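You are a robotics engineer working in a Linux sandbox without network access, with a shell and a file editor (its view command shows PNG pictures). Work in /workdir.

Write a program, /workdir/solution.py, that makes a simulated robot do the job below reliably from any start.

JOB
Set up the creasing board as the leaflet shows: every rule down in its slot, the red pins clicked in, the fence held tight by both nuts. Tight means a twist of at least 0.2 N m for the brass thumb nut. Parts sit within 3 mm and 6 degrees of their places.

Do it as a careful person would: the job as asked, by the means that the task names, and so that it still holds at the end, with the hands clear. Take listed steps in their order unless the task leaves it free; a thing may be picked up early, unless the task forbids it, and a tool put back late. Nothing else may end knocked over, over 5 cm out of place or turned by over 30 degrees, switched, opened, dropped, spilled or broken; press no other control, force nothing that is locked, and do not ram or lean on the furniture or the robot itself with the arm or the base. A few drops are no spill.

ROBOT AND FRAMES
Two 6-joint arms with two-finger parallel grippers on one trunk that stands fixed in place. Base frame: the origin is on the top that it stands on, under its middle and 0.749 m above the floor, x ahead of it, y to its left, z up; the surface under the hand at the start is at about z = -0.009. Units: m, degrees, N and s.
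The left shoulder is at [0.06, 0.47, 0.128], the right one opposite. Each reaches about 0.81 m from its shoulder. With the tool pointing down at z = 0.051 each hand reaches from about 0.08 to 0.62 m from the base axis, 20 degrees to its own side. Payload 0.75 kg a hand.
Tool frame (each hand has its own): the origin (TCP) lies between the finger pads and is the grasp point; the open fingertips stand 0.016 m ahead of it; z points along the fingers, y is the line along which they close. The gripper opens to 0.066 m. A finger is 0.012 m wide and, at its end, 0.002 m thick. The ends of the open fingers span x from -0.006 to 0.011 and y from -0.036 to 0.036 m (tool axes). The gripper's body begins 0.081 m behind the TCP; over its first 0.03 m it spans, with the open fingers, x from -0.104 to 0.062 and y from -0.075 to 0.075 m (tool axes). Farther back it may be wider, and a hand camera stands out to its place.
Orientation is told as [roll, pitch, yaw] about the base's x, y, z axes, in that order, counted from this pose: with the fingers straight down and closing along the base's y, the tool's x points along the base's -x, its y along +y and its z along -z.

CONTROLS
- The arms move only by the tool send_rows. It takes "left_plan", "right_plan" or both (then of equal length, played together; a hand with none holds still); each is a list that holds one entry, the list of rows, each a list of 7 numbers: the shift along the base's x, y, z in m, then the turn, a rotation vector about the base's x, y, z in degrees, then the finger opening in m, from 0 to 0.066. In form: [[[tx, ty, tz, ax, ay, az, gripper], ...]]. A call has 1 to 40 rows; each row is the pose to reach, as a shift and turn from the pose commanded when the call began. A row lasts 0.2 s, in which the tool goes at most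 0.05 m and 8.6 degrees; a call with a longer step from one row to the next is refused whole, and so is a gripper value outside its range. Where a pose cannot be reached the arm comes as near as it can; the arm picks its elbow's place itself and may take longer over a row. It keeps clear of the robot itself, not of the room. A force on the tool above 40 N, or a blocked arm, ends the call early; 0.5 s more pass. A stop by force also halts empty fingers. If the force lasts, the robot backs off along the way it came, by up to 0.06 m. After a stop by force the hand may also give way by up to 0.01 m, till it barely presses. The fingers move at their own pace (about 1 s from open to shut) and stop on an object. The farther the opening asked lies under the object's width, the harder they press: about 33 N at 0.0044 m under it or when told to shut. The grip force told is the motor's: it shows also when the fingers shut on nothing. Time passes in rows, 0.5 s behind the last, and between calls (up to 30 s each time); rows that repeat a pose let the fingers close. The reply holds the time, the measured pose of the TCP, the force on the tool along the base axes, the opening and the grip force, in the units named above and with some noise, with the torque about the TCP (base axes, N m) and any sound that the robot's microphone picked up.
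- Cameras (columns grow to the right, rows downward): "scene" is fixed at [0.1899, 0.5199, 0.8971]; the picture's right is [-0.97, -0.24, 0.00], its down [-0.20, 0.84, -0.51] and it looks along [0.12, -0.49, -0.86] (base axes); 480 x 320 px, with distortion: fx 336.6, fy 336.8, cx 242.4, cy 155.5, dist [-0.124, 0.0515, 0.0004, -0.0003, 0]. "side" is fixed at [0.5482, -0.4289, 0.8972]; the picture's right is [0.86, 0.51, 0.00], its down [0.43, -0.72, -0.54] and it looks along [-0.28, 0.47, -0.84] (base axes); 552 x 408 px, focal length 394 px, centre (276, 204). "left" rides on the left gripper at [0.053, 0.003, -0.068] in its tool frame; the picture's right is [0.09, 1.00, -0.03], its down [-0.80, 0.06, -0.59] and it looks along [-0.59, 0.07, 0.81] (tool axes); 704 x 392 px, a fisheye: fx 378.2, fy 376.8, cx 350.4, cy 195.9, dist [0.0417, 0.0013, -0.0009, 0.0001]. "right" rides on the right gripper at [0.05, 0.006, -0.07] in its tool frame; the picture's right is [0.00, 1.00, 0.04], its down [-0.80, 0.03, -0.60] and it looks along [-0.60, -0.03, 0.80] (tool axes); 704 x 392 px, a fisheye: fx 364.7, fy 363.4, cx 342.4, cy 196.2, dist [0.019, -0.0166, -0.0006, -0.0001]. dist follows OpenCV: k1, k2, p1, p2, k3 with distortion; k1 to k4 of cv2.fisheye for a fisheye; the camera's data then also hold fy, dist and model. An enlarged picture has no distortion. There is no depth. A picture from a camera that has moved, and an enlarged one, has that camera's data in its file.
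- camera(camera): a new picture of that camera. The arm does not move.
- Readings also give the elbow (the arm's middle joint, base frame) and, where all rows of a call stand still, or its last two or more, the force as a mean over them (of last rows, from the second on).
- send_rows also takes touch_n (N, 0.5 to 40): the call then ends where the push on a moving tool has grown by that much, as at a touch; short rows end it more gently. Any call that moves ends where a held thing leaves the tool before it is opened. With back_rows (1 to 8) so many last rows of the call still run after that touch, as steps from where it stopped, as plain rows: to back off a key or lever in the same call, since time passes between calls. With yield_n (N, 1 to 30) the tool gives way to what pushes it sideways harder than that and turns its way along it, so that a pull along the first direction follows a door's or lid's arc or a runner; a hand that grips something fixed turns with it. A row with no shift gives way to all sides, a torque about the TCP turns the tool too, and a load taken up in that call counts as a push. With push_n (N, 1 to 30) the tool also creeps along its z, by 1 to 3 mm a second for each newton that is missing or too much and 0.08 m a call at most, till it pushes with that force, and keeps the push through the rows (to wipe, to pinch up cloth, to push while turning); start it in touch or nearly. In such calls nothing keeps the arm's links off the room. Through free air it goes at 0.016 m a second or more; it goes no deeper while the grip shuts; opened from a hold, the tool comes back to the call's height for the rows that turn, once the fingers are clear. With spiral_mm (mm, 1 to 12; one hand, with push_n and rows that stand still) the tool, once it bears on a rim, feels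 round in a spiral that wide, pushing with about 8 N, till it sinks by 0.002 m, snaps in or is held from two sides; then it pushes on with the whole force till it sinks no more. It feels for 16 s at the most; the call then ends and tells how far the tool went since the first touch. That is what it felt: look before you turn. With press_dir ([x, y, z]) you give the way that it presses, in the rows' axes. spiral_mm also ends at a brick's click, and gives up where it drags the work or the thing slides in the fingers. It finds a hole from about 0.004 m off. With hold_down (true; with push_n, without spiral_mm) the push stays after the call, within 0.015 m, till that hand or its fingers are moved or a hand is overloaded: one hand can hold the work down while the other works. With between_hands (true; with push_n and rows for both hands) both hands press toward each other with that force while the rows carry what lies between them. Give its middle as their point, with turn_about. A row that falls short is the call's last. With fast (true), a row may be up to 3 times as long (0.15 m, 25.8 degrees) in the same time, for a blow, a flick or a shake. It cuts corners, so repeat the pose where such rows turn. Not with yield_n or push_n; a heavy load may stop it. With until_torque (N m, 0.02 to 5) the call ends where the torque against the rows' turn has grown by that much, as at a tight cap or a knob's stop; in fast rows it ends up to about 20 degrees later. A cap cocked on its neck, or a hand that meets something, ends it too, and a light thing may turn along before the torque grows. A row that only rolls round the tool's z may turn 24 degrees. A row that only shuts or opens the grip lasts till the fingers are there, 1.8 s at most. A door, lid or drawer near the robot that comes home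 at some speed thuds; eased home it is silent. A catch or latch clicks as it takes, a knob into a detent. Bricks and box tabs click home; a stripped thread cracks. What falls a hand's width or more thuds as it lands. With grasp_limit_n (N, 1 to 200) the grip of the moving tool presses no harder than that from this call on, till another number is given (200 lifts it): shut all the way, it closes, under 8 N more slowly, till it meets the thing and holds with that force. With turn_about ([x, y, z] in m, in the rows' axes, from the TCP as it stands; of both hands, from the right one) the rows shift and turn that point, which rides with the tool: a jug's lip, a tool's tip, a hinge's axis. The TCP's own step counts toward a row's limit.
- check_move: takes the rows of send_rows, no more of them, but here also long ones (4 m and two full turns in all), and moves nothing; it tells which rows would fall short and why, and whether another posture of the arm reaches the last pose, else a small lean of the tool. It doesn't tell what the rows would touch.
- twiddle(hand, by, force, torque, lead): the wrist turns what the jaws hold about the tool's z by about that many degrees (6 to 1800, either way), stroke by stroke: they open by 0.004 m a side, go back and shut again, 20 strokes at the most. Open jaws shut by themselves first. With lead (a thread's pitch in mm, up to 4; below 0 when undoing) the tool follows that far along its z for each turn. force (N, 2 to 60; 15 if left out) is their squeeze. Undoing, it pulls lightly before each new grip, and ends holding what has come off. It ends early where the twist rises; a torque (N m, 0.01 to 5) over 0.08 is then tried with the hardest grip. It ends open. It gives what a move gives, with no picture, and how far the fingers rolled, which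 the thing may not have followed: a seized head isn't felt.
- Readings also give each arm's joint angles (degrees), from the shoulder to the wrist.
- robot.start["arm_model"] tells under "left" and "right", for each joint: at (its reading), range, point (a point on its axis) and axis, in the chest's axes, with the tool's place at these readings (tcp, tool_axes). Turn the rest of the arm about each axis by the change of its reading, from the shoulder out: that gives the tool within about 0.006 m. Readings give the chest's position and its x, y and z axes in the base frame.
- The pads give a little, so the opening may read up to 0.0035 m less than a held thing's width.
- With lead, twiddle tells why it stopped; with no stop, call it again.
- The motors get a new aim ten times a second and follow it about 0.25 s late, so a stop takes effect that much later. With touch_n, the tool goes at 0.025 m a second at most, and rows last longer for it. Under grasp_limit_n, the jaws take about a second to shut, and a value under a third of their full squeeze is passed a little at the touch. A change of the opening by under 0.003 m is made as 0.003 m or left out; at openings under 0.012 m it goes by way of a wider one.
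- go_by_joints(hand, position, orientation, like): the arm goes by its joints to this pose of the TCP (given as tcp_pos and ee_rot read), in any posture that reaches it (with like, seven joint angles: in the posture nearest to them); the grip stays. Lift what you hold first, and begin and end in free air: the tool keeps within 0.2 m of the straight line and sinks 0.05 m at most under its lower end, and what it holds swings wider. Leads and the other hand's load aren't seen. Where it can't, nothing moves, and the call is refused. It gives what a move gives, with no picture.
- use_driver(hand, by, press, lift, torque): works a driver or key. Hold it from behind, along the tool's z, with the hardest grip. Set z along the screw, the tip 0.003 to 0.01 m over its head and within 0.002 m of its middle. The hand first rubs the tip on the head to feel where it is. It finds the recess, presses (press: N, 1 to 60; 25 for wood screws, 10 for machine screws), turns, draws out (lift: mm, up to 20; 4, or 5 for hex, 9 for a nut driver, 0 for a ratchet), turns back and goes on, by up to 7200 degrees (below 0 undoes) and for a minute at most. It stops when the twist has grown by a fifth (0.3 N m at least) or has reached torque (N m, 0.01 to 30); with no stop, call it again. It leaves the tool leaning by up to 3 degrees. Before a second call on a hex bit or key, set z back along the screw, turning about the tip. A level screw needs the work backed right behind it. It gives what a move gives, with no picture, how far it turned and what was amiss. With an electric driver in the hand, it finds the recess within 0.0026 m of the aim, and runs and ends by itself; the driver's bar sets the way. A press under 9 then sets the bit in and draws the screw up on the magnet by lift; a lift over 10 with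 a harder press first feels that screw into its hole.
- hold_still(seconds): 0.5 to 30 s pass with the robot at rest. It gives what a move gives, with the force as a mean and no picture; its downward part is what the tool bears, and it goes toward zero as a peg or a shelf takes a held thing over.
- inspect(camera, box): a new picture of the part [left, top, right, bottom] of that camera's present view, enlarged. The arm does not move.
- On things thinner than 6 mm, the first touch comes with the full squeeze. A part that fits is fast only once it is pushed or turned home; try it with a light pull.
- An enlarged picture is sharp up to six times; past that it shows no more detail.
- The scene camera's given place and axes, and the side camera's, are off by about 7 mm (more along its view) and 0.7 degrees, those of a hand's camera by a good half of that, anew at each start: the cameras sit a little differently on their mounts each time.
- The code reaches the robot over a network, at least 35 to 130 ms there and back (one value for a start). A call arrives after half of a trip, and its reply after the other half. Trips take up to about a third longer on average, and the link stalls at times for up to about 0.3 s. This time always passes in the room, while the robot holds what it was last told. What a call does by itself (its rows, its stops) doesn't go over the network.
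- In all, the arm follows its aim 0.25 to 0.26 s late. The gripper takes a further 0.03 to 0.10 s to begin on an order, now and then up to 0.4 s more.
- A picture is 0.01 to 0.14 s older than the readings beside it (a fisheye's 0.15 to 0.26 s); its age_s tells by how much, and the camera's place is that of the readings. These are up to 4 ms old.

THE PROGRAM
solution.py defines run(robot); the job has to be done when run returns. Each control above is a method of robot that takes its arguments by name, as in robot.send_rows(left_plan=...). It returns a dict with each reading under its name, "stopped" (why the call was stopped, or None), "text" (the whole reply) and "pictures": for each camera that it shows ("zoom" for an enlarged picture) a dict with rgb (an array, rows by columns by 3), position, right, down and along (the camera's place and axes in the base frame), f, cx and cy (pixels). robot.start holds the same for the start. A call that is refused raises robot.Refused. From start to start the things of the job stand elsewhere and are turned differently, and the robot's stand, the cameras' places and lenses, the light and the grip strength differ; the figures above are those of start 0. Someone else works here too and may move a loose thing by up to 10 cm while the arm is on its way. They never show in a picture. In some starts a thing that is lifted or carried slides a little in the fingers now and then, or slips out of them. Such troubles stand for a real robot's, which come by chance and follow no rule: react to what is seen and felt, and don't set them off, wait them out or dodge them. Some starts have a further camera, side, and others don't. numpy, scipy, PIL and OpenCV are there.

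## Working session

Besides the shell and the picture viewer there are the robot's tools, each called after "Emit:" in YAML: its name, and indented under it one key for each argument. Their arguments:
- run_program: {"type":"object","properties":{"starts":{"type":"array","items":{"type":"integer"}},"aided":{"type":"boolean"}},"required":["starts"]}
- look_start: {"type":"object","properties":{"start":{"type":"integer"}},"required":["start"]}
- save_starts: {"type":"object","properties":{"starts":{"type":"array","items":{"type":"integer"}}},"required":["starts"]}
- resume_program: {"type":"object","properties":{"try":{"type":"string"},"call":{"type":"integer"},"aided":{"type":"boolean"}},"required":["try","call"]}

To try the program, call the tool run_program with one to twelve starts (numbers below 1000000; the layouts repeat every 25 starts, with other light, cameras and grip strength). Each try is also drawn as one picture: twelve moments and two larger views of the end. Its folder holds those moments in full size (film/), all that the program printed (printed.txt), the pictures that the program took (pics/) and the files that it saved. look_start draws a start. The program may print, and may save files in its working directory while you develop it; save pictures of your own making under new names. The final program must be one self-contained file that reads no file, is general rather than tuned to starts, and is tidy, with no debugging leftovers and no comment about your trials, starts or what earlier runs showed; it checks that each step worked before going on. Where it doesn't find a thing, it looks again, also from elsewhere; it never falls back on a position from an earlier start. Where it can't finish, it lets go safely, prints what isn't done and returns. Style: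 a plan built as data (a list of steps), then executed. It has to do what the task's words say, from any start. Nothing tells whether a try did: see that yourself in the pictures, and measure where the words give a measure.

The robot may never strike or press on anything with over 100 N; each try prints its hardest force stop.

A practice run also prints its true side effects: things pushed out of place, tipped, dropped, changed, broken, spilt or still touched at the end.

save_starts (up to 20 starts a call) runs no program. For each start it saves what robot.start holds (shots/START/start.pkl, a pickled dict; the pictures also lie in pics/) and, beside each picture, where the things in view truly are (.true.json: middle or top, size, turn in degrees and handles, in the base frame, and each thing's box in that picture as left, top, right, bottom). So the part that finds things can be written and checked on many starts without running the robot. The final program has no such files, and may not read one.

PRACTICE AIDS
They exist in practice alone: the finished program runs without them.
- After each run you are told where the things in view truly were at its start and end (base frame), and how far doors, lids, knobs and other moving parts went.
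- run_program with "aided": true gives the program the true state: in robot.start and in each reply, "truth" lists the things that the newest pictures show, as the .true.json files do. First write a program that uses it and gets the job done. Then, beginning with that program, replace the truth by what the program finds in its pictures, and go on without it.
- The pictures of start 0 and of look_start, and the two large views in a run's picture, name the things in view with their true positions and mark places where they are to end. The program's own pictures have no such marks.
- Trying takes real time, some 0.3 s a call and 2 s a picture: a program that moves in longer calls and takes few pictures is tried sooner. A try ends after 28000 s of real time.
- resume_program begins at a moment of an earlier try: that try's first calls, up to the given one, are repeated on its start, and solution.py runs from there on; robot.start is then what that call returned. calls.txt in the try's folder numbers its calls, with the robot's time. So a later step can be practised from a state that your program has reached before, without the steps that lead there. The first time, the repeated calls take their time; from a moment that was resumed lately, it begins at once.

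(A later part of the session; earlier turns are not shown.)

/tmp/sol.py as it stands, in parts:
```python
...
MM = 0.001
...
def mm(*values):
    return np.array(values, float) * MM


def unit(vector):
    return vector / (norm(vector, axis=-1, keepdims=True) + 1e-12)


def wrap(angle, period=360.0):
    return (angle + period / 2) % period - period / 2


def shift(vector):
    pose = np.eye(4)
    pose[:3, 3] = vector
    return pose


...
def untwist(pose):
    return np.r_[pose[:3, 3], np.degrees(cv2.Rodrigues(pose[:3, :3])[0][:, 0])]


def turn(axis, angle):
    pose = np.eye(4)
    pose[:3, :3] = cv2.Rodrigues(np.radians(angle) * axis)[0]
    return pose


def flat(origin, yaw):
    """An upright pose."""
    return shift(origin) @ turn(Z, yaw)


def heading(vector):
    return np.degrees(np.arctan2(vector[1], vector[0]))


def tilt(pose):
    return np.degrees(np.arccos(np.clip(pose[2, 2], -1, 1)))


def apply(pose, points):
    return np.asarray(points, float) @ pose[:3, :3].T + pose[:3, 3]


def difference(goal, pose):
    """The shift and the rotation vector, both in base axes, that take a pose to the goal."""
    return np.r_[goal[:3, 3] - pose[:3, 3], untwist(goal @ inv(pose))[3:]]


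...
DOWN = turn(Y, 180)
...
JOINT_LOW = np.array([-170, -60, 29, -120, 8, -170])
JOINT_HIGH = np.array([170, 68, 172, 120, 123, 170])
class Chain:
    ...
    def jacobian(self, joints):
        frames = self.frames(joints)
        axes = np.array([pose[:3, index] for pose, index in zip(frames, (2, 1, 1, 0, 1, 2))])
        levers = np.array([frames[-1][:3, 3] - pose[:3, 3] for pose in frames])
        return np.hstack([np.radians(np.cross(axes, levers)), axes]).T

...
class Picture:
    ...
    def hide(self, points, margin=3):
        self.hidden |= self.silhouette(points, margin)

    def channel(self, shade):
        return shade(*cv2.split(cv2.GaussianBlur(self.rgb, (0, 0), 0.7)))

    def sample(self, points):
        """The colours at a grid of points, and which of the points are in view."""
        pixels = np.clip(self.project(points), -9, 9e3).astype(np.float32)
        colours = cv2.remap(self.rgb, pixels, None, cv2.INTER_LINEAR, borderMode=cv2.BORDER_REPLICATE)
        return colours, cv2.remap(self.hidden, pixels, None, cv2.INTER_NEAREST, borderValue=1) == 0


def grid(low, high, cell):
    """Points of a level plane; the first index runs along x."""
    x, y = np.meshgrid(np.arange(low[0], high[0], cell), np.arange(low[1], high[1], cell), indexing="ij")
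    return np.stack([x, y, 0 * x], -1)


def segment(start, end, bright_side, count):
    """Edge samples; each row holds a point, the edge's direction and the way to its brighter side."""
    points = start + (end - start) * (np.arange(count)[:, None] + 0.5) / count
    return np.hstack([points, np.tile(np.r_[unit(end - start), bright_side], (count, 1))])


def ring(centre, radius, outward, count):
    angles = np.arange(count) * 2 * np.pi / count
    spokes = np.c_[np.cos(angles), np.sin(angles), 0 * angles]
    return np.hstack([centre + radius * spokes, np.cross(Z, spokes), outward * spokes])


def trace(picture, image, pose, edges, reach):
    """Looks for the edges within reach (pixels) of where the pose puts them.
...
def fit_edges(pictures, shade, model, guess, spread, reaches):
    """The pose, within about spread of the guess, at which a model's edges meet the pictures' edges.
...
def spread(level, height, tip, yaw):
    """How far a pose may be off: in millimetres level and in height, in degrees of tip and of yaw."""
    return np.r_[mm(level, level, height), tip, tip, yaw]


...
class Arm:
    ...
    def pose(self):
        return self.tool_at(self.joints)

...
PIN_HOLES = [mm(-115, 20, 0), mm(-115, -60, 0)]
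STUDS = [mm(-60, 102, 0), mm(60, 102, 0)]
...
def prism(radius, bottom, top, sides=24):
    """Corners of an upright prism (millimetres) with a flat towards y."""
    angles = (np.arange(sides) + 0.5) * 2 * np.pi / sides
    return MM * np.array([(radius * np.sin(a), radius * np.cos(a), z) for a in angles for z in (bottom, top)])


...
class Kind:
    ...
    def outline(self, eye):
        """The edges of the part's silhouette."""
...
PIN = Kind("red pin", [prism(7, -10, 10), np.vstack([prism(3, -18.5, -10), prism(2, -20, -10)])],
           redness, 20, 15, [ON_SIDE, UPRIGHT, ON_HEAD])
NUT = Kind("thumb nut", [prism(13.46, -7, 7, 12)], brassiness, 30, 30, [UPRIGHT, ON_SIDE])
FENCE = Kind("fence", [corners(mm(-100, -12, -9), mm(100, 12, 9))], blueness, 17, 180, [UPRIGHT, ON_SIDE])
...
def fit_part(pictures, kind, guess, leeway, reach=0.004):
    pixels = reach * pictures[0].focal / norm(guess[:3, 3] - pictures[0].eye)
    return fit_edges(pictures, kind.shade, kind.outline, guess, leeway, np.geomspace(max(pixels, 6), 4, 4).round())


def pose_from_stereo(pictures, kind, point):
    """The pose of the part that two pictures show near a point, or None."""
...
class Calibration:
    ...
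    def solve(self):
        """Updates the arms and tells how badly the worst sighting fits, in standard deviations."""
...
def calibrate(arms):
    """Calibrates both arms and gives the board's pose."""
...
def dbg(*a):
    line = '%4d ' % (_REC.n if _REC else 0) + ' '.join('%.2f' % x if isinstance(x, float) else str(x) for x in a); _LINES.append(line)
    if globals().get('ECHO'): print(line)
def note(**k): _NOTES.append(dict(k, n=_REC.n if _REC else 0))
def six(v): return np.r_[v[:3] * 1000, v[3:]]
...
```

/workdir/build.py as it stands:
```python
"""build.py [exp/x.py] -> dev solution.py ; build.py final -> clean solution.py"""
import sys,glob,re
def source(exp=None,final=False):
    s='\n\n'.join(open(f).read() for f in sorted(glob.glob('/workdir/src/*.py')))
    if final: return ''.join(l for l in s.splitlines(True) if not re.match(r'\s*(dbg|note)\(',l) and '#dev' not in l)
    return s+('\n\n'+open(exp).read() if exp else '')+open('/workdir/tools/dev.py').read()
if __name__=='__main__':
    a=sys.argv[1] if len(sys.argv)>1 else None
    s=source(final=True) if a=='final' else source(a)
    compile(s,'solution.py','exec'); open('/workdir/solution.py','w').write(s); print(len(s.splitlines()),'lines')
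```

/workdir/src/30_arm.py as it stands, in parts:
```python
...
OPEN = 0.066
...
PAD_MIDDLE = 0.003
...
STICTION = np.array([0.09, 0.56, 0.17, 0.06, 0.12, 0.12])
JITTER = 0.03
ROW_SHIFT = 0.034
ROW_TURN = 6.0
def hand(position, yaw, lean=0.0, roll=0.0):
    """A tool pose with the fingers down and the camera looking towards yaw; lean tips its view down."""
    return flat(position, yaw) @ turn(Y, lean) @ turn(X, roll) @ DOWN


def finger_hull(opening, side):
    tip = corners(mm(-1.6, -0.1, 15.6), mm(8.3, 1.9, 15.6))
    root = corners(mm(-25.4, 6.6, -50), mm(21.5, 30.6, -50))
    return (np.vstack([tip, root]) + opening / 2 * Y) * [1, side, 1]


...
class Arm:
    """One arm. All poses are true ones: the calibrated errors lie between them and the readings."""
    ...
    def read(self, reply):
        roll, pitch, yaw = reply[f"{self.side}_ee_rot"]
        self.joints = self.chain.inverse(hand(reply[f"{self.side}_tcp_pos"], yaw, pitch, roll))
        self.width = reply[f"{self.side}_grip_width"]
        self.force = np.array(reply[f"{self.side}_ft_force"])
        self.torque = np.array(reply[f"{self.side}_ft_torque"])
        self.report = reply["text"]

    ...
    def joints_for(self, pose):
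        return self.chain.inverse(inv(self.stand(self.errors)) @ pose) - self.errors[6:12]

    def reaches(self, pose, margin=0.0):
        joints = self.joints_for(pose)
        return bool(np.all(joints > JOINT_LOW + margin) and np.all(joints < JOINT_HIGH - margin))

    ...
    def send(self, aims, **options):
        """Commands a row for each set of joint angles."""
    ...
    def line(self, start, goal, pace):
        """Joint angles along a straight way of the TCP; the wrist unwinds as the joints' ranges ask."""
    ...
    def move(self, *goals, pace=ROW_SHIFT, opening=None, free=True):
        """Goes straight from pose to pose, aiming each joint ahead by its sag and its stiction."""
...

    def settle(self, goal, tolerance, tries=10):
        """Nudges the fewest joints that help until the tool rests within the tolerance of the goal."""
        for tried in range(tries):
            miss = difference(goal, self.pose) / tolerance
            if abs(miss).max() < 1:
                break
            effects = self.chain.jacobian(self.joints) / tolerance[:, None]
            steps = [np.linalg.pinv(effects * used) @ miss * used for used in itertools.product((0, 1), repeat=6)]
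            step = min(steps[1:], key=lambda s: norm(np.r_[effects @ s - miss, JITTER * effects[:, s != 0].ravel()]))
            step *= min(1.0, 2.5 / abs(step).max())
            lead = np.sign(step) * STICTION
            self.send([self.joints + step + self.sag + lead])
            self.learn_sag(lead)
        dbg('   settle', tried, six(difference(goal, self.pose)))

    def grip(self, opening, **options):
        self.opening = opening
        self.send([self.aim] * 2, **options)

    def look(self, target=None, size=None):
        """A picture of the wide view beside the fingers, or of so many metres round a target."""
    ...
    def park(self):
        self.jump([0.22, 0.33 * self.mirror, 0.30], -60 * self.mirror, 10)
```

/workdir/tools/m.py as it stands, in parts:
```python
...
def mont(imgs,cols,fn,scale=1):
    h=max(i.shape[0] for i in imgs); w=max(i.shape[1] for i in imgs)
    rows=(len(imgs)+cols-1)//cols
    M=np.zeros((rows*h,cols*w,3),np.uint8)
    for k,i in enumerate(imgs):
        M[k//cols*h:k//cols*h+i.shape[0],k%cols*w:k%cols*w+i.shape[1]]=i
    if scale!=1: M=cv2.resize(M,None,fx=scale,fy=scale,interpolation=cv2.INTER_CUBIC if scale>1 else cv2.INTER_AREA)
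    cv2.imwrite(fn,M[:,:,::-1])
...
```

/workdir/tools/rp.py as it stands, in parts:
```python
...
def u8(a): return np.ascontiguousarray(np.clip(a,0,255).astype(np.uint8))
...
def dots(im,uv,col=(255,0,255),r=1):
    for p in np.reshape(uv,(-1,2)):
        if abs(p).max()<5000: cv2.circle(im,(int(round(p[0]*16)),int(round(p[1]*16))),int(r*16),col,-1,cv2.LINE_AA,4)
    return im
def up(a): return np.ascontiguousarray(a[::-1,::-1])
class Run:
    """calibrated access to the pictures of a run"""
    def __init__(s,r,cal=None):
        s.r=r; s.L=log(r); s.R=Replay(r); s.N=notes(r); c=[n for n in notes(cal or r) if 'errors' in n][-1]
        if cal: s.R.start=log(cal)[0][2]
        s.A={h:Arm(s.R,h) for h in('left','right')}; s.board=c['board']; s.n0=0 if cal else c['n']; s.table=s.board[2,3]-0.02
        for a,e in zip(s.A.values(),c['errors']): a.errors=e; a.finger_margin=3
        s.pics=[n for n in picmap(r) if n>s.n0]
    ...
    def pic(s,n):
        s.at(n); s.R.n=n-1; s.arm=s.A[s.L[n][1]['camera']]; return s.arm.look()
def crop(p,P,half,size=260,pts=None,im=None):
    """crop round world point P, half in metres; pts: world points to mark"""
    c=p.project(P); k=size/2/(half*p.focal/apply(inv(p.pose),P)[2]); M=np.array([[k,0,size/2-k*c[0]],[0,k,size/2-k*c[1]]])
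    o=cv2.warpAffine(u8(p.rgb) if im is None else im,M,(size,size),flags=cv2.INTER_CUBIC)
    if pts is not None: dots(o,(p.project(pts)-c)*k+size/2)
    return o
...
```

View /workdir/v/a.png

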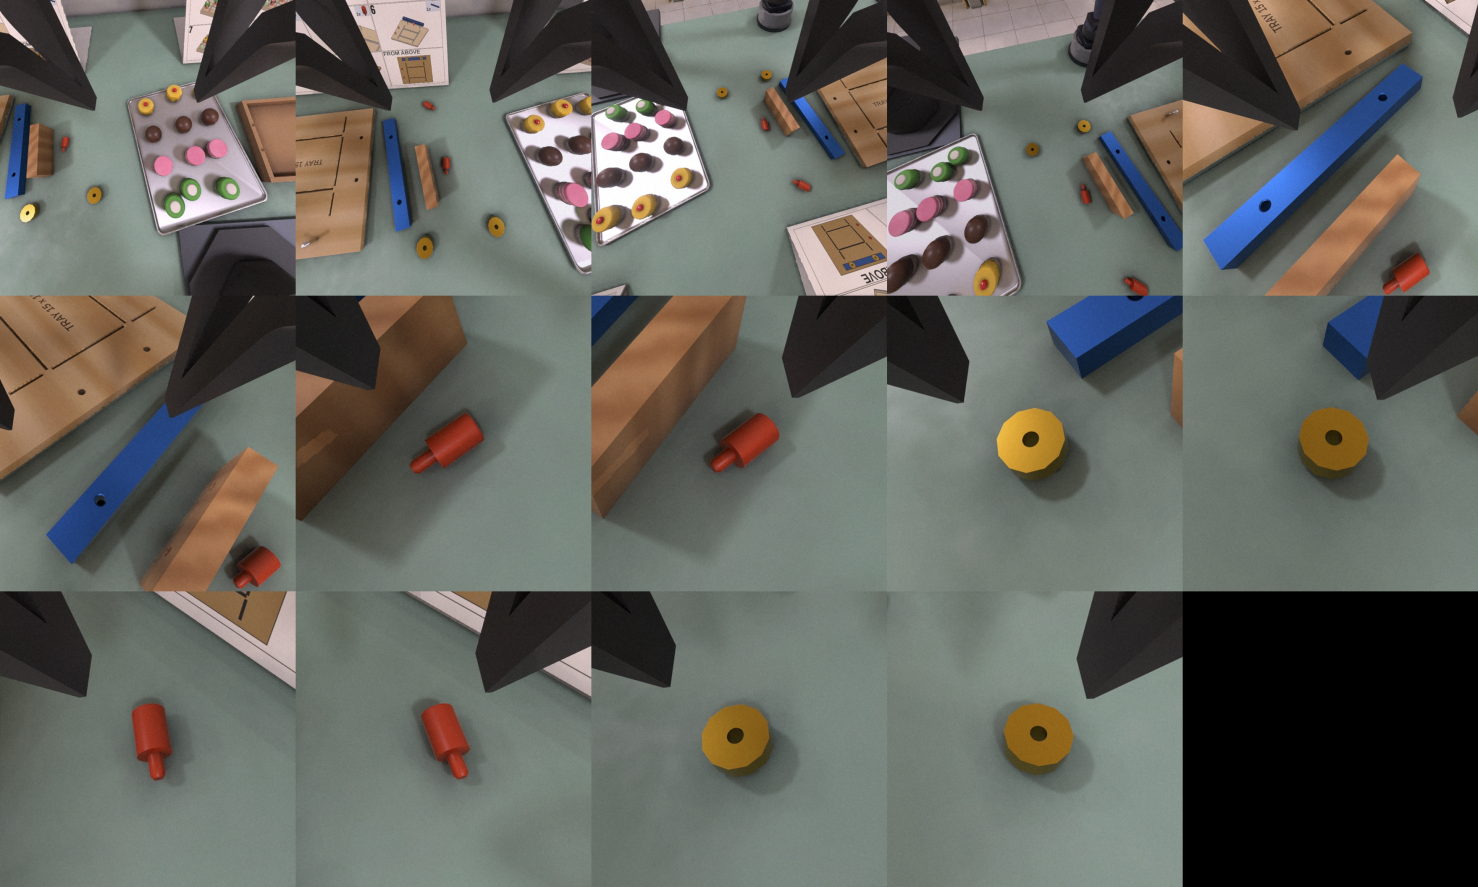

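```bash
cd /workdir && sed -i 's/s.table=s.board\[2,3\]-0.02/s.table=s.board[2,3]-0.018/' tools/rp.py && cat > /tmp/g.py <<'E'
import sys; sys.path.insert(0,'/workdir/tools')
from rp import *
ims=[];fs=[]
for s in(10,17,19):
    U=Run(f'017_start{s}'); N=[n for n in U.N if 't' in n]; print('table',U.table*1000)
    for n,m in zip(N[::2],N[1::2]):
        ps=[U.pic(n['n']),U.pic(m['n'])]; P=np.array(n['t']['centre']); kind={'bar':FENCE,'pin':PIN,'nut':NUT}[n['t']['name'][-3:]]; t=time.time()
        p=ps[0]
        if kind is FENCE:
            f=fit_part(ps,kind,flat(P,n['t']['yaw']),spread(5,5,2,6),0.012); T=f.pose; print('fence',f.support,T[:3,3]*1000,tilt(T))
            o=u8(p.sample(apply(T,grid((-.105,-.015),(.105,.015),0.00015)+0.009*Z))[0].transpose(1,0,2)); fs.append(o[:200,:1400]); dots(o,np.vstack([(ring(mm(x,0,0),.0035,1,12)[:,:2]+[.105,.015])/.00015 for x in(-60,60)]),(255,255,0)); fs[-1]=o[:200,:1400]
        else:
            T=pose_from_stereo(ps,kind,P)
            if len(ims)<8: ims.append(crop(p,P,0.02,350,pts=apply(T,kind.outline(apply(inv(T),p.eye))[:,:3])))
print(time.time()-t)
mont([np.vstack([np.hstack(ims[:4]),np.hstack(ims[4:])]+fs[:2])],1,'/workdir/v/a.png')
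E
python3 /tmp/g.py
```

```text
table -1.9674190891371366
fence 0.744 [ 372.18 -167.2     6.5 ] 1.0355374149722594
   0 stereo red pin [0.93 0.59 0.59] [ 348.05 -276.95    4.8 ] tilt 88.74
   0 stereo thumb nut [0.88 0.86] [ 216.13 -202.1     6.19] tilt 1.42
   0 stereo red pin [0.91 0.52 0.52] [ 479.46 -265.3     3.22] tilt 89.57
   0 stereo thumb nut [0.88 0.85] [ 277.83 -248.2     6.19] tilt 3.67
table -8.42400385344652
fence 0.7903225806451613 [327.9  -36.46   0.5 ] 1.3638258421007865
   0 stereo red pin [0.94 0.55 0.55] [ 327.56 -138.21   -2.38] tilt 89.43
   0 stereo thumb nut [0.89 0.85] [202.54 -93.16  -0.8 ] tilt 2.60
   0 stereo red pin [0.93 0.61 0.66] [ 457.21 -104.99   -2.1 ] tilt 91.36
   0 stereo thumb nut [0.87 0.85] [ 222.42 -214.12   -1.6 ] tilt 4.05
table -3.696434289873939
fence 0.984375 [397.73 -42.4    5.24] 1.3325277893420875
   0 stereo red pin [0.92 0.62 0.62] [ 337.74 -215.5     2.86] tilt 91.64
   0 stereo thumb nut [0.89 0.86] [ 112.66 -126.38    4.26] tilt 0.97
   0 stereo red pin [0.61 0.93 0.93] [ 384.54 -132.54   22.18] tilt 178.46
   0 stereo thumb nut [0.88 0.86] [ 374.78 -259.47    3.97] tilt 2.44
0.1044454574584961
```

View /workdir/v/a.png

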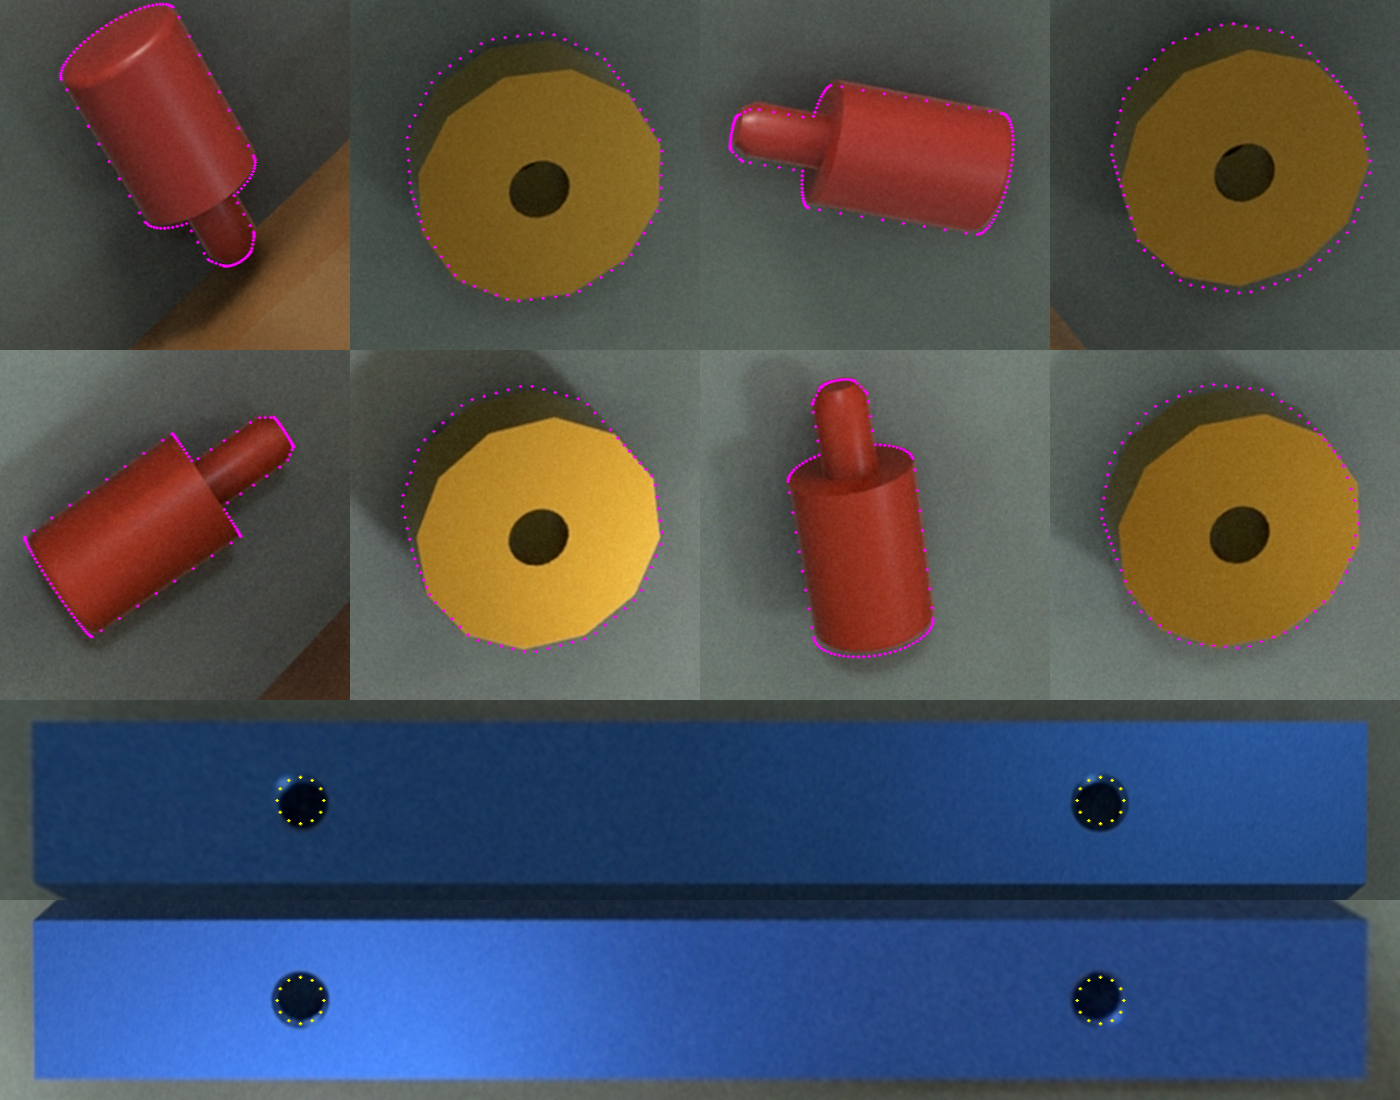

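```bash
cd /workdir && cat > /tmp/g.py <<'E'
import sys; sys.path.insert(0,'/workdir/tools')
from rp import *
def nut_edges(R,r):
    top=prism(R,7,7,12)[::2]
    e=[segment(a,b,-unit((a+b)*[1,1,0]),3) for a,b in zip(top,np.roll(top,-1,0))]
    return np.vstack(e+[ring(mm(0,0,7),r*MM,1,16)])
for s in(10,17,19):
    U=Run(f'017_start{s}'); N=[n for n in U.N if 't' in n]; print('table',U.table*1000)
    for n,m in zip(N[::2],N[1::2]):
        if n['t']['name'][-3:]!='nut': continue
        ps=[U.pic(n['n']),U.pic(m['n'])]; P=np.array(n['t']['centre'])
        T=pose_from_stereo(ps,NUT,P); E=nut_edges(13,3.1)
        f=max((fit_edges(ps,woodiness,lambda e:E,flat(T[:3,3],y),spread(3,3,.5,8),(12,8,5,3,3)) for y in(0,10,20)),key=lambda f:f.matched)
        o=[trace(p,p.channel(woodiness),f.pose,E,4)[0]*norm(P-p.eye)/p.focal*1000 for p in ps]
        print(f.support,f.pose[:3,3]*1000-[0,0,U.table*1000],wrap(heading(f.pose[:3,0])-n['t']['yaw'],30),[(np.nanmean(x[:36]).round(2),np.nanmean(x[36:]).round(2)) for x in o])
E
python3 /tmp/g.py | grep -v stereo
```

```text
table -1.9674190891371366
0.3557692307692308 [ 215.95 -202.7     9.46] -14.179218637534802 [(np.float64(-0.29), np.float64(0.15)), (np.float64(-0.29), np.float64(0.13))]
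0.3269230769230769 [ 277.69 -248.91    8.34] 14.533809810516374 [(np.float64(-0.28), np.float64(0.16)), (np.float64(-0.3), np.float64(0.14))]
table -8.42400385344652
0.3173076923076923 [202.52 -93.95   8.71] -14.590697148943953 [(np.float64(-0.23), np.float64(0.13)), (np.float64(-0.27), np.float64(0.14))]
0.3557692307692308 [ 221.95 -215.21    9.13] -14.501172912063439 [(np.float64(-0.3), np.float64(0.13)), (np.float64(-0.25), np.float64(0.13))]
table -3.696434289873939
0.36538461538461536 [ 112.48 -127.22    9.17] 14.759001945074004 [(np.float64(-0.24), np.float64(0.15)), (np.float64(-0.28), np.float64(0.17))]
0.38461538461538464 [ 374.19 -259.71    8.72] 14.830598160204381 [(np.float64(-0.24), np.float64(0.17)), (np.float64(-0.27), np.float64(0.17))]
```

```bash
cd /workdir && sed -i 's/nut_edges(13,3.1)/nut_edges(13.46,3.3)/' /tmp/g.py && python3 /tmp/g.py | grep -v stereo | sed 's/np.float64//g'; cat > /tmp/h.py <<'E'
import sys; sys.path.insert(0,'/workdir/tools')
from rp import *
U=Run('015_start9')
ims=[up(u8(U.pic(n).rgb)) for n in U.pics]
print(len(ims))
mont([ims[i] for i in(0,1,2,3,4,6,25,26,27,28)],5,'/workdir/v/a.png',0.42)
E
python3 /tmp/h.py
```

```text
table -1.9674190891371366
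0.7980769230769231 [ 216.33 -202.12    7.89] -14.371305444020201 [((-0.1), (-0.01)), ((-0.02), (-0.03))]
0.5769230769230769 [ 277.93 -248.42    8.03] 14.67567977937162 [((0.13), (0.04)), ((0.0), (-0.03))]
table -8.42400385344652
0.5865384615384616 [202.78 -93.13   7.47] -14.756211843351956 [((-0.09), (-0.06)), ((-0.04), (-0.02))]
0.8557692307692307 [ 222.28 -214.69    7.56] 12.793029091838008 [((-0.09), (-0.02)), ((-0.03), (-0.03))]
table -3.696434289873939
1.0 [ 112.69 -126.39    7.47] 14.727607044301436 [((-0.04), (-0.01)), ((-0.03), (-0.0))]
0.7115384615384616 [ 374.69 -259.45    7.15] 14.648265770963945 [((-0.09), (0.01)), ((-0.09), (0.01))]
49
```

View /workdir/v/a.png

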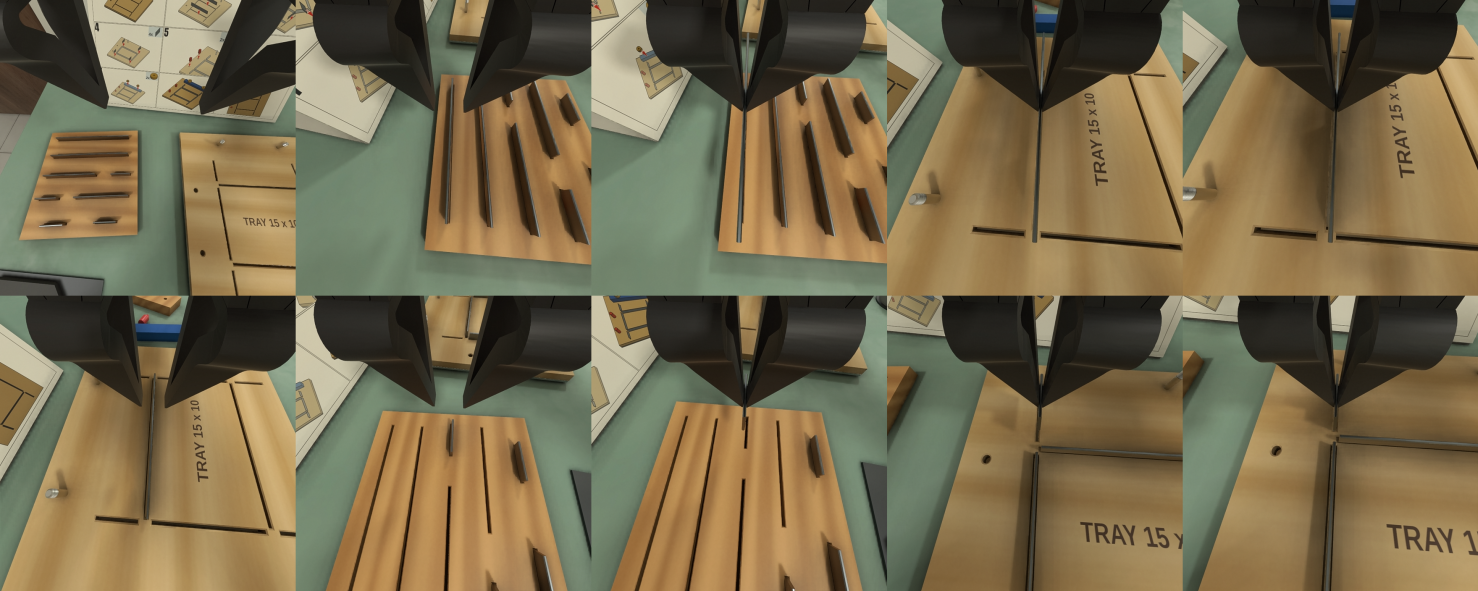

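```bash
cd /workdir && python3 - <<'E'
s=open('src/30_arm.py').read()
a=s.index("    def settle(self"); b=s.index("    def grip(self")
s=s[:a]+'''    def creep(self, goal, way=-Z, give=0.003, stride=0.003):
        """Goes on along the way to the goal in short steps, each of which steers back onto the line.

        It ends early once the tool has been held up for the length give, and tells how far is left.
        """
        owed, trail = 0.0, []
        while True:
            miss = difference(goal, self.pose)
            left = miss[:3] @ way
            trail.append(np.r_[six(miss), self.force, owed * 1000])  #dev
            if left < 0.0007 or owed > give:
                note(trail=np.array(trail), goal=goal, side=self.side)
                dbg('   creep', len(trail), six(miss), 'owed', owed * 1000, self.force)
                return left
            step = min(stride, left)
            motion = STEERING * miss + np.r_[(step - STEERING * left) * way, 0, 0, 0]
            self.send([self.aim + np.linalg.solve(self.chain.jacobian(self.joints), motion)])
            owed = max(0.0, owed + step - left + difference(goal, self.pose)[:3] @ way - 0.1 * step)

'''+s[b:]
s=s.replace("JITTER = 0.03\n","STEERING = 0.5\n")
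open('src/30_arm.py','w').write(s)
E
cat > exp/pfn.py <<'E'
def lift(p,h): return shift(h*Z)@p
def back(p,h): return p@shift(-h*Z)
def best(a,poses):
    ok=[p for p in poses if a.reaches(p) and a.reaches(lift(p,.04))]
    return min(ok,key=lambda p:abs(a.joints_for(p)[5])+10*(180-tilt(p))) if ok else None
def nut_edges(eye):
    top=prism(13.5,7,7,12)[::2]
    return np.vstack([segment(a,b,-unit((a+b)*[1,1,0]),3) for a,b in zip(top,np.roll(top,-1,0))]+[ring(mm(0,0,7),3.3*MM,1,16)])
def go(a,P,**k):
    z=max(a.pose[2,3],P[2,3],0.10); a.move(*[q for q in(lift(a.pose,z-a.pose[2,3]),lift(P,z-P[2,3])) if a.reaches(q)],P,**k)
def stereo(a,kind,P):
    ps=[]; d=0.11 if kind is not FENCE else 0.2
    for k in(-1,1):
        go(a,hand(P,heading(P-a.chain.shoulder))@shift([-0.03,k*0.04,-d]),opening=OPEN); ps.append(a.look(P,kind.radius+0.04))
    return pose_from_stereo(ps,kind,P),ps
def pick(a,G,w):
    go(a,lift(G,0.05),opening=w); a.move(lift(G,0.018),pace=0.012); a.creep(G); P0=a.pose; a.grip(0); dbg('grip',a.width*1000,six(difference(a.pose,P0))); P=a.pose
    a.move(lift(G,0.015),lift(G,0.08),pace=0.015); return P
def reboard(a,B,kind,held):
    p=a.look(); p.hide(apply(a.pose@held,kind.points),8)
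    f=fit_edges([p],woodiness,board_edges,B,spread(3,.3,.05,1),(10,6,4,2.5)); dbg('board',f.matched,f.support,six(difference(f.pose,B))); return f.pose
def do_pin(L,R,B,P,hole):
    tz=B[2,3]-0.018
    T,_=stereo(R,PIN,P); yaw=heading(T[:3,2]); T=flat([*T[:2,3],tz+0.007],yaw)@turn(Y,90)
    G=hand(T[:3,3],yaw+180)@shift(mm(-8,0,-10.5)); held=inv(pick(R,G,0.026))@T; held[1,3]=0
    best_=None
    for hd in range(40,141,10):
      for s in(90,-90):
        M=flat([0.25,0,0.15],hd)@turn(Y,45); Gm=M@inv(held); K=M@hand(mm(0,0,14.5),s)@shift(-PAD_MIDDLE*X)
        m=min(np.minimum(a.joints_for(p)-JOINT_LOW,JOINT_HIGH-a.joints_for(p)).min() for a,p in((R,Gm),(L,K),(L,back(K,0.07))))
        if best_ is None or m>best_[0]: best_=m,hd,s,Gm,K
    m,hd,s,Gm,K=best_; dbg('meet',m,hd,s,R.joints_for(Gm),L.joints_for(K))
    go(R,Gm); p1=R.look(apply(R.pose,held[:3,3]),0.03); go(L,back(K,0.07),opening=0.026); p2=L.look(apply(R.pose,held[:3,3]),0.04)
    for sd in(-1,1): p2.hide(apply(R.pose,finger_hull(R.width,sd)),6)
    f=fit_part([p2],PIN,R.pose@held,spread(1.5,.7,1,.1)); dbg('seen by taker',f.support,six(untwist(inv(R.pose@held)@f.pose)))
    K=f.pose@hand(mm(0,0,14.5),s)@shift(-PAD_MIDDLE*X)
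    L.move(back(K,0.025),pace=0.012); L.creep(K,K[:3,2]); L.look(); R.look(); L.grip(0); dbg('taker',L.width*1000)
    h2=inv(L.pose)@R.pose@held; R.grip(0.026); R.move(back(R.pose,0.02),back(R.pose,0.08),pace=0.012)
    c=apply(L.pose,h2[:3,3]); p1=R.look(c,0.04); p2=L.look(c,0.03)
    for sd in(-1,1): p1.hide(apply(L.pose,finger_hull(L.width,sd)),6)
    dbg('h2',six(untwist(h2@turn(Z,s)@DOWN)))
    f=fit_part([p1,p2],PIN,L.pose@h2,spread(1.5,1.5,3,.1)); h2=inv(L.pose)@f.pose; dbg('h2',f.support,six(untwist(h2@turn(Z,s)@DOWN)))
    R.park()
    S=best(L,[B@flat(hole+0.01*Z,y)@inv(h2) for y in range(0,360,20)]); go(L,lift(S,0.06)); B2=reboard(L,B,PIN,h2); S=B2@inv(B)@S
    L.move(lift(S,0.028),pace=0.012); L.creep(lift(S,-0.002)); L.look(apply(B,hole),0.04)
    for k in range(3): L.creep(lift(S,-0.01),give=0.002)
    L.move(L.pose,free=False); L.grip(0.026); L.move(lift(S,0.02),lift(S,0.07),pace=0.012); L.look(apply(B,hole),0.04); L.move(lift(L.pose,0.03)); L.park()
def do_fence(R,B,P):
    T,_=stereo(R,FENCE,P); T=flat([*T[:2,3],B[2,3]-0.009],heading(T[:3,0]))
    G=best(R,[T@hand(mm(0,0,9),y)@shift(-PAD_MIDDLE*X) for y in(0,180)]); held=inv(pick(R,G,0.04))@T
    S=best(R,[B@flat(mm(0,102,9),y)@inv(held) for y in(0,180)]); go(R,lift(S,0.06))
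    p=R.look(); f=fit_part([p],FENCE,R.pose@held,spread(1.5,.5,.5,1)); dbg('in hand',f.support,six(untwist(inv(R.pose@held)@f.pose))); h2=inv(R.pose)@f.pose
    B2=reboard(R,B,FENCE,held); S=B2@inv(B)@S@held@inv(h2)
    R.move(lift(S,0.045),pace=0.012); R.creep(lift(S,-0.002)); R.look(); R.move(R.pose,free=False); R.grip(0.04); R.move(lift(S,0.02),lift(S,0.06),pace=0.012); R.look()
def do_nut(R,B,P,stud):
    T,ps=stereo(R,NUT,P); T=max((fit_edges(ps,woodiness,nut_edges,flat([*T[:2,3],B[2,3]-0.011],y),spread(3,.5,.1,8),(12,8,5,3,3)) for y in range(0,30,6)),key=lambda f:f.matched).pose
    G=best(R,[T@hand(mm(0,0,10.5),y) for y in range(0,360,30)]); held=inv(pick(R,G,0.04))@T
    S=best(R,[B@flat(stud+0.025*Z,y)@inv(held) for y in range(0,360,20)]); go(R,lift(S,0.05))
    p=R.look(apply(R.pose,held[:3,3]),0.03); f=fit_edges([p],woodiness,nut_edges,R.pose@held,spread(1.5,.3,1,2),(20,12,8,5,3)); dbg('in hand',f.support,six(untwist(inv(R.pose@held)@f.pose))); h2=inv(R.pose)@f.pose; dbg(h2[:3,3]*1000)
    B2=reboard(R,B,NUT,held); S=B2@inv(B)@S@held@inv(h2)
    R.move(lift(S,0.027),pace=0.012); R.creep(S); R.look(apply(R.pose,held[:3,3]),0.03)
    for k in range(3):
        r=R.robot.twiddle(hand=R.side,by=1800,force=15,torque=0.3,lead=1.0); R.read(r); dbg('twiddle',six(difference(R.pose,S)),r['clock'],r['text'][:400].replace('\n',' | ')); R.look(apply(R.pose,held[:3,3]),0.03)
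        if r['stopped']: break
    R.aim=R.joints+R.sag; R.opening=0.04; R.move(lift(R.pose,0.02),lift(R.pose,0.06),pace=0.012); R.look(); R.park()
def experiment(robot):
    arms=[Arm(robot,s) for s in('left','right')]; L,R=arms
    for a in arms[::-1]: a.park()
    B=calibrate(arms); W=lambda n:[np.array(t['centre']) for t in robot.start['truth'] if t['name'].endswith(n)]
    jobs=[lambda P=P,h=h:do_pin(L,R,B,P,h) for P,h in zip(sorted(W('pin'),key=lambda p:p[0])[:1],PIN_HOLES[::-1])]+[lambda:do_fence(R,B,W('bar')[0])]
    jobs+=[lambda P=P,h=h:do_nut(R,B,P,h) for P,h in zip(sorted(W('nut'),key=lambda p:-norm(p))[:1],sorted(STUDS,key=lambda s:norm(apply(B,s)-R.chain.shoulder)))]
    for j in jobs:
        try: j()
        except Exception:
            dbg(_tb.format_exc()[-300:])
            for a in arms: a.grip(OPEN); a.park()
E
python3 build.py exp/pfn.py
```

```text
898 lines
```

Emit:
run_program:
  starts: [3,13,19]
  aided: true

```text
start 3: the program ran to its end; ended at 292 s after 176 calls; force stops 0; side effects: none; picture: runs/018_start3/film.png
truly, at the start (base frame, m): creasing board middle [0.224, 0.033, 0.021], turned -176.0 degrees; long creasing rule middle [0.348, 0.299, 0.017], turned 83.0 degrees; long creasing rule middle [0.314, 0.303, 0.017], turned 83.0 degrees; medium creasing rule middle [0.284, 0.337, 0.017], turned 83.0 degrees; medium creasing rule middle [0.243, 0.282, 0.017], turned 83.0 degrees; short creasing rule middle [0.273, 0.248, 0.017], turned -96.0 degrees; short creasing rule middle [0.254, 0.371, 0.017], turned 83.0 degrees; short creasing rule middle [0.218, 0.355, 0.017], turned 83.0 degrees; short creasing rule middle [0.208, 0.276, 0.017], turned 83.0 degrees; blue fence bar middle [0.231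, -0.134, 0.007], turned -176.0 degrees; red side pin middle [0.278, -0.19, 0.005], turned -18.0 degrees; brass thumb nut middle [0.005, -0.165, 0.005], turned -7.0 degrees; red side pin middle [0.387, -0.163, 0.005], turned 133.0 degrees; brass thumb nut middle [0.116, -0.18, 0.005], turned 167.0 degrees; slotted rule holder middle [0.28, 0.307, 0.006], turned -97.0 degrees; creasing board leaflet middle [0.537, 0.048, 0.131], turned -93.0 degrees
truly, at the end (base frame, m): creasing board middle [0.224, 0.033, 0.021], turned -176.0 degrees; long creasing rule middle [0.348, 0.299, 0.017], turned 83.0 degrees; long creasing rule middle [0.314, 0.303, 0.017], turned 83.0 degrees; medium creasing rule middle [0.284, 0.337, 0.017], turned 83.0 degrees; medium creasing rule middle [0.243, 0.282, 0.017], turned 83.0 degrees; short creasing rule middle [0.273, 0.248, 0.017], turned -96.0 degrees; short creasing rule middle [0.254, 0.371, 0.017], turned 83.0 degrees; short creasing rule middle [0.218, 0.355, 0.017], turned 83.0 degrees; short creasing rule middle [0.208, 0.276, 0.017], turned 83.0 degrees; blue fence bar middle [0.198, -0.153, 0.032], turned 108.0 degrees; red side pin middle [0.334, 0.101, 0.022], turned -136.0 degrees; brass thumb nut middle [0.005, -0.165, 0.005], turned -7.0 degrees; red side pin middle [0.387, -0.163, 0.005], turned 133.0 degrees; brass thumb nut middle [0.188, -0.118, 0.058], turned -16.0 degrees; green coconut cake middle [0.218, -0.427, 0.023], turned 89.0 degrees; pink layer cake middle [0.282, -0.429, 0.021], turned 89.0 degrees

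start 13: the program ran to its end; ended at 243 s after 153 calls; force stops 0; side effects: none; picture: runs/018_start13/film.png
truly, at the start (base frame, m): creasing board middle [0.259, 0.124, 0.014], turned 99.0 degrees; long creasing rule middle [0.388, 0.46, 0.011], turned 105.0 degrees; long creasing rule middle [0.355, 0.451, 0.011], turned 105.0 degrees; medium creasing rule middle [0.315, 0.471, 0.011], turned 105.0 degrees; medium creasing rule middle [0.298, 0.404, 0.011], turned 105.0 degrees; short creasing rule middle [0.338, 0.384, 0.011], turned 105.0 degrees; short creasing rule middle [0.274, 0.491, 0.011], turned 105.0 degrees; short creasing rule middle [0.246, 0.463, 0.011], turned 105.0 degrees; short creasing rule middle [0.267, 0.385, 0.011], turned 105.0 degrees; blue fence bar middle [0.331, -0.048, 0.001], turned 15.0 degrees; red side pin middle [0.434, -0.127, -0.001], turned 19.0 degrees; brass thumb nut middle [0.294, -0.129, -0.001], turned -151.0 degrees; red side pin middle [0.458, -0.042, -0.001], turned 111.0 degrees; brass thumb nut middle [0.226, -0.262, -0.001], turned -27.0 degrees; pin holder middle [0.455, -0.193, 0.001], turned -30.0 degrees; slotted rule holder middle [0.322, 0.442, 0.0], turned -75.0 degrees
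truly, at the end (base frame, m): creasing board middle [0.259, 0.124, 0.014], turned 99.0 degrees; long creasing rule middle [0.388, 0.46, 0.011], turned 105.0 degrees; long creasing rule middle [0.355, 0.451, 0.011], turned 105.0 degrees; medium creasing rule middle [0.315, 0.471, 0.011], turned 105.0 degrees; medium creasing rule middle [0.298, 0.404, 0.011], turned 105.0 degrees; short creasing rule middle [0.338, 0.384, 0.011], turned 105.0 degrees; short creasing rule middle [0.274, 0.491, 0.011], turned 105.0 degrees; short creasing rule middle [0.246, 0.463, 0.011], turned 105.0 degrees; short creasing rule middle [0.267, 0.385, 0.011], turned 105.0 degrees; blue fence bar middle [0.306, -0.072, 0.001], turned 14.0 degrees; red side pin middle [0.239, -0.002, 0.017], turned 21.0 degrees; brass thumb nut middle [0.294, -0.129, -0.001], turned -151.0 degrees; red side pin middle [0.458, -0.042, -0.001], turned 111.0 degrees; brass thumb nut middle [0.161, 0.019, 0.017], turned 121.0 degrees; green coconut cake middle [0.249, -0.357, 0.016], turned 102.0 degrees; pink layer cake middle [0.312, -0.373, 0.015], turned 78.0 degrees

start 19: the program ran to its end; ended at 249 s after 150 calls; force stops 0; side effects: none; picture: runs/018_start19/film.png
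truly, at the start (base frame, m): creasing board middle [0.307, 0.121, 0.018], turned 180.0 degrees; long creasing rule middle [0.342, 0.393, 0.015], turned 77.0 degrees; long creasing rule middle [0.309, 0.401, 0.015], turned 77.0 degrees; medium creasing rule middle [0.283, 0.438, 0.015], turned 77.0 degrees; medium creasing rule middle [0.236, 0.387, 0.015], turned 77.0 degrees; short creasing rule middle [0.263, 0.35, 0.015], turned 77.0 degrees; short creasing rule middle [0.257, 0.475, 0.015], turned 77.0 degrees; short creasing rule middle [0.219, 0.463, 0.015], turned 77.0 degrees; short creasing rule middle [0.201, 0.385, 0.015], turned 77.0 degrees; blue fence bar middle [0.396, -0.044, 0.005], turned 174.0 degrees; red side pin middle [0.334, -0.221, 0.003], turned -112.0 degrees; brass thumb nut middle [0.111, -0.127, 0.003], turned 138.0 degrees; red side pin middle [0.382, -0.134, 0.019], turned 8.0 degrees; brass thumb nut middle [0.373, -0.26, 0.003], turned 70.0 degrees; slotted rule holder middle [0.276, 0.409, 0.004], turned -103.0 degrees; pin holder middle [0.358, -0.14, 0.005], turned -76.0 degrees
truly, at the end (base frame, m): creasing board middle [0.307, 0.121, 0.018], turned 180.0 degrees; long creasing rule middle [0.342, 0.393, 0.015], turned 77.0 degrees; long creasing rule middle [0.309, 0.401, 0.015], turned 77.0 degrees; medium creasing rule middle [0.283, 0.438, 0.015], turned 77.0 degrees; medium creasing rule middle [0.236, 0.387, 0.015], turned 77.0 degrees; short creasing rule middle [0.263, 0.35, 0.015], turned 77.0 degrees; short creasing rule middle [0.257, 0.475, 0.015], turned 77.0 degrees; short creasing rule middle [0.219, 0.463, 0.015], turned 77.0 degrees; short creasing rule middle [0.201, 0.385, 0.015], turned 77.0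 degrees; blue fence bar middle [0.396, -0.044, 0.005], turned 174.0 degrees; red side pin middle [0.423, 0.181, 0.024], turned 58.0 degrees; brass thumb nut middle [0.111, -0.127, 0.003], turned 138.0 degrees; red side pin middle [0.382, -0.134, 0.019], turned 8.0 degrees; brass thumb nut middle [0.247, 0.019, 0.044], turned -105.0 degrees; green coconut cake middle [0.218, -0.389, 0.021], turned 102.0 degrees; pink layer cake middle [0.281, -0.377, 0.019], turned 102.0 degrees
```

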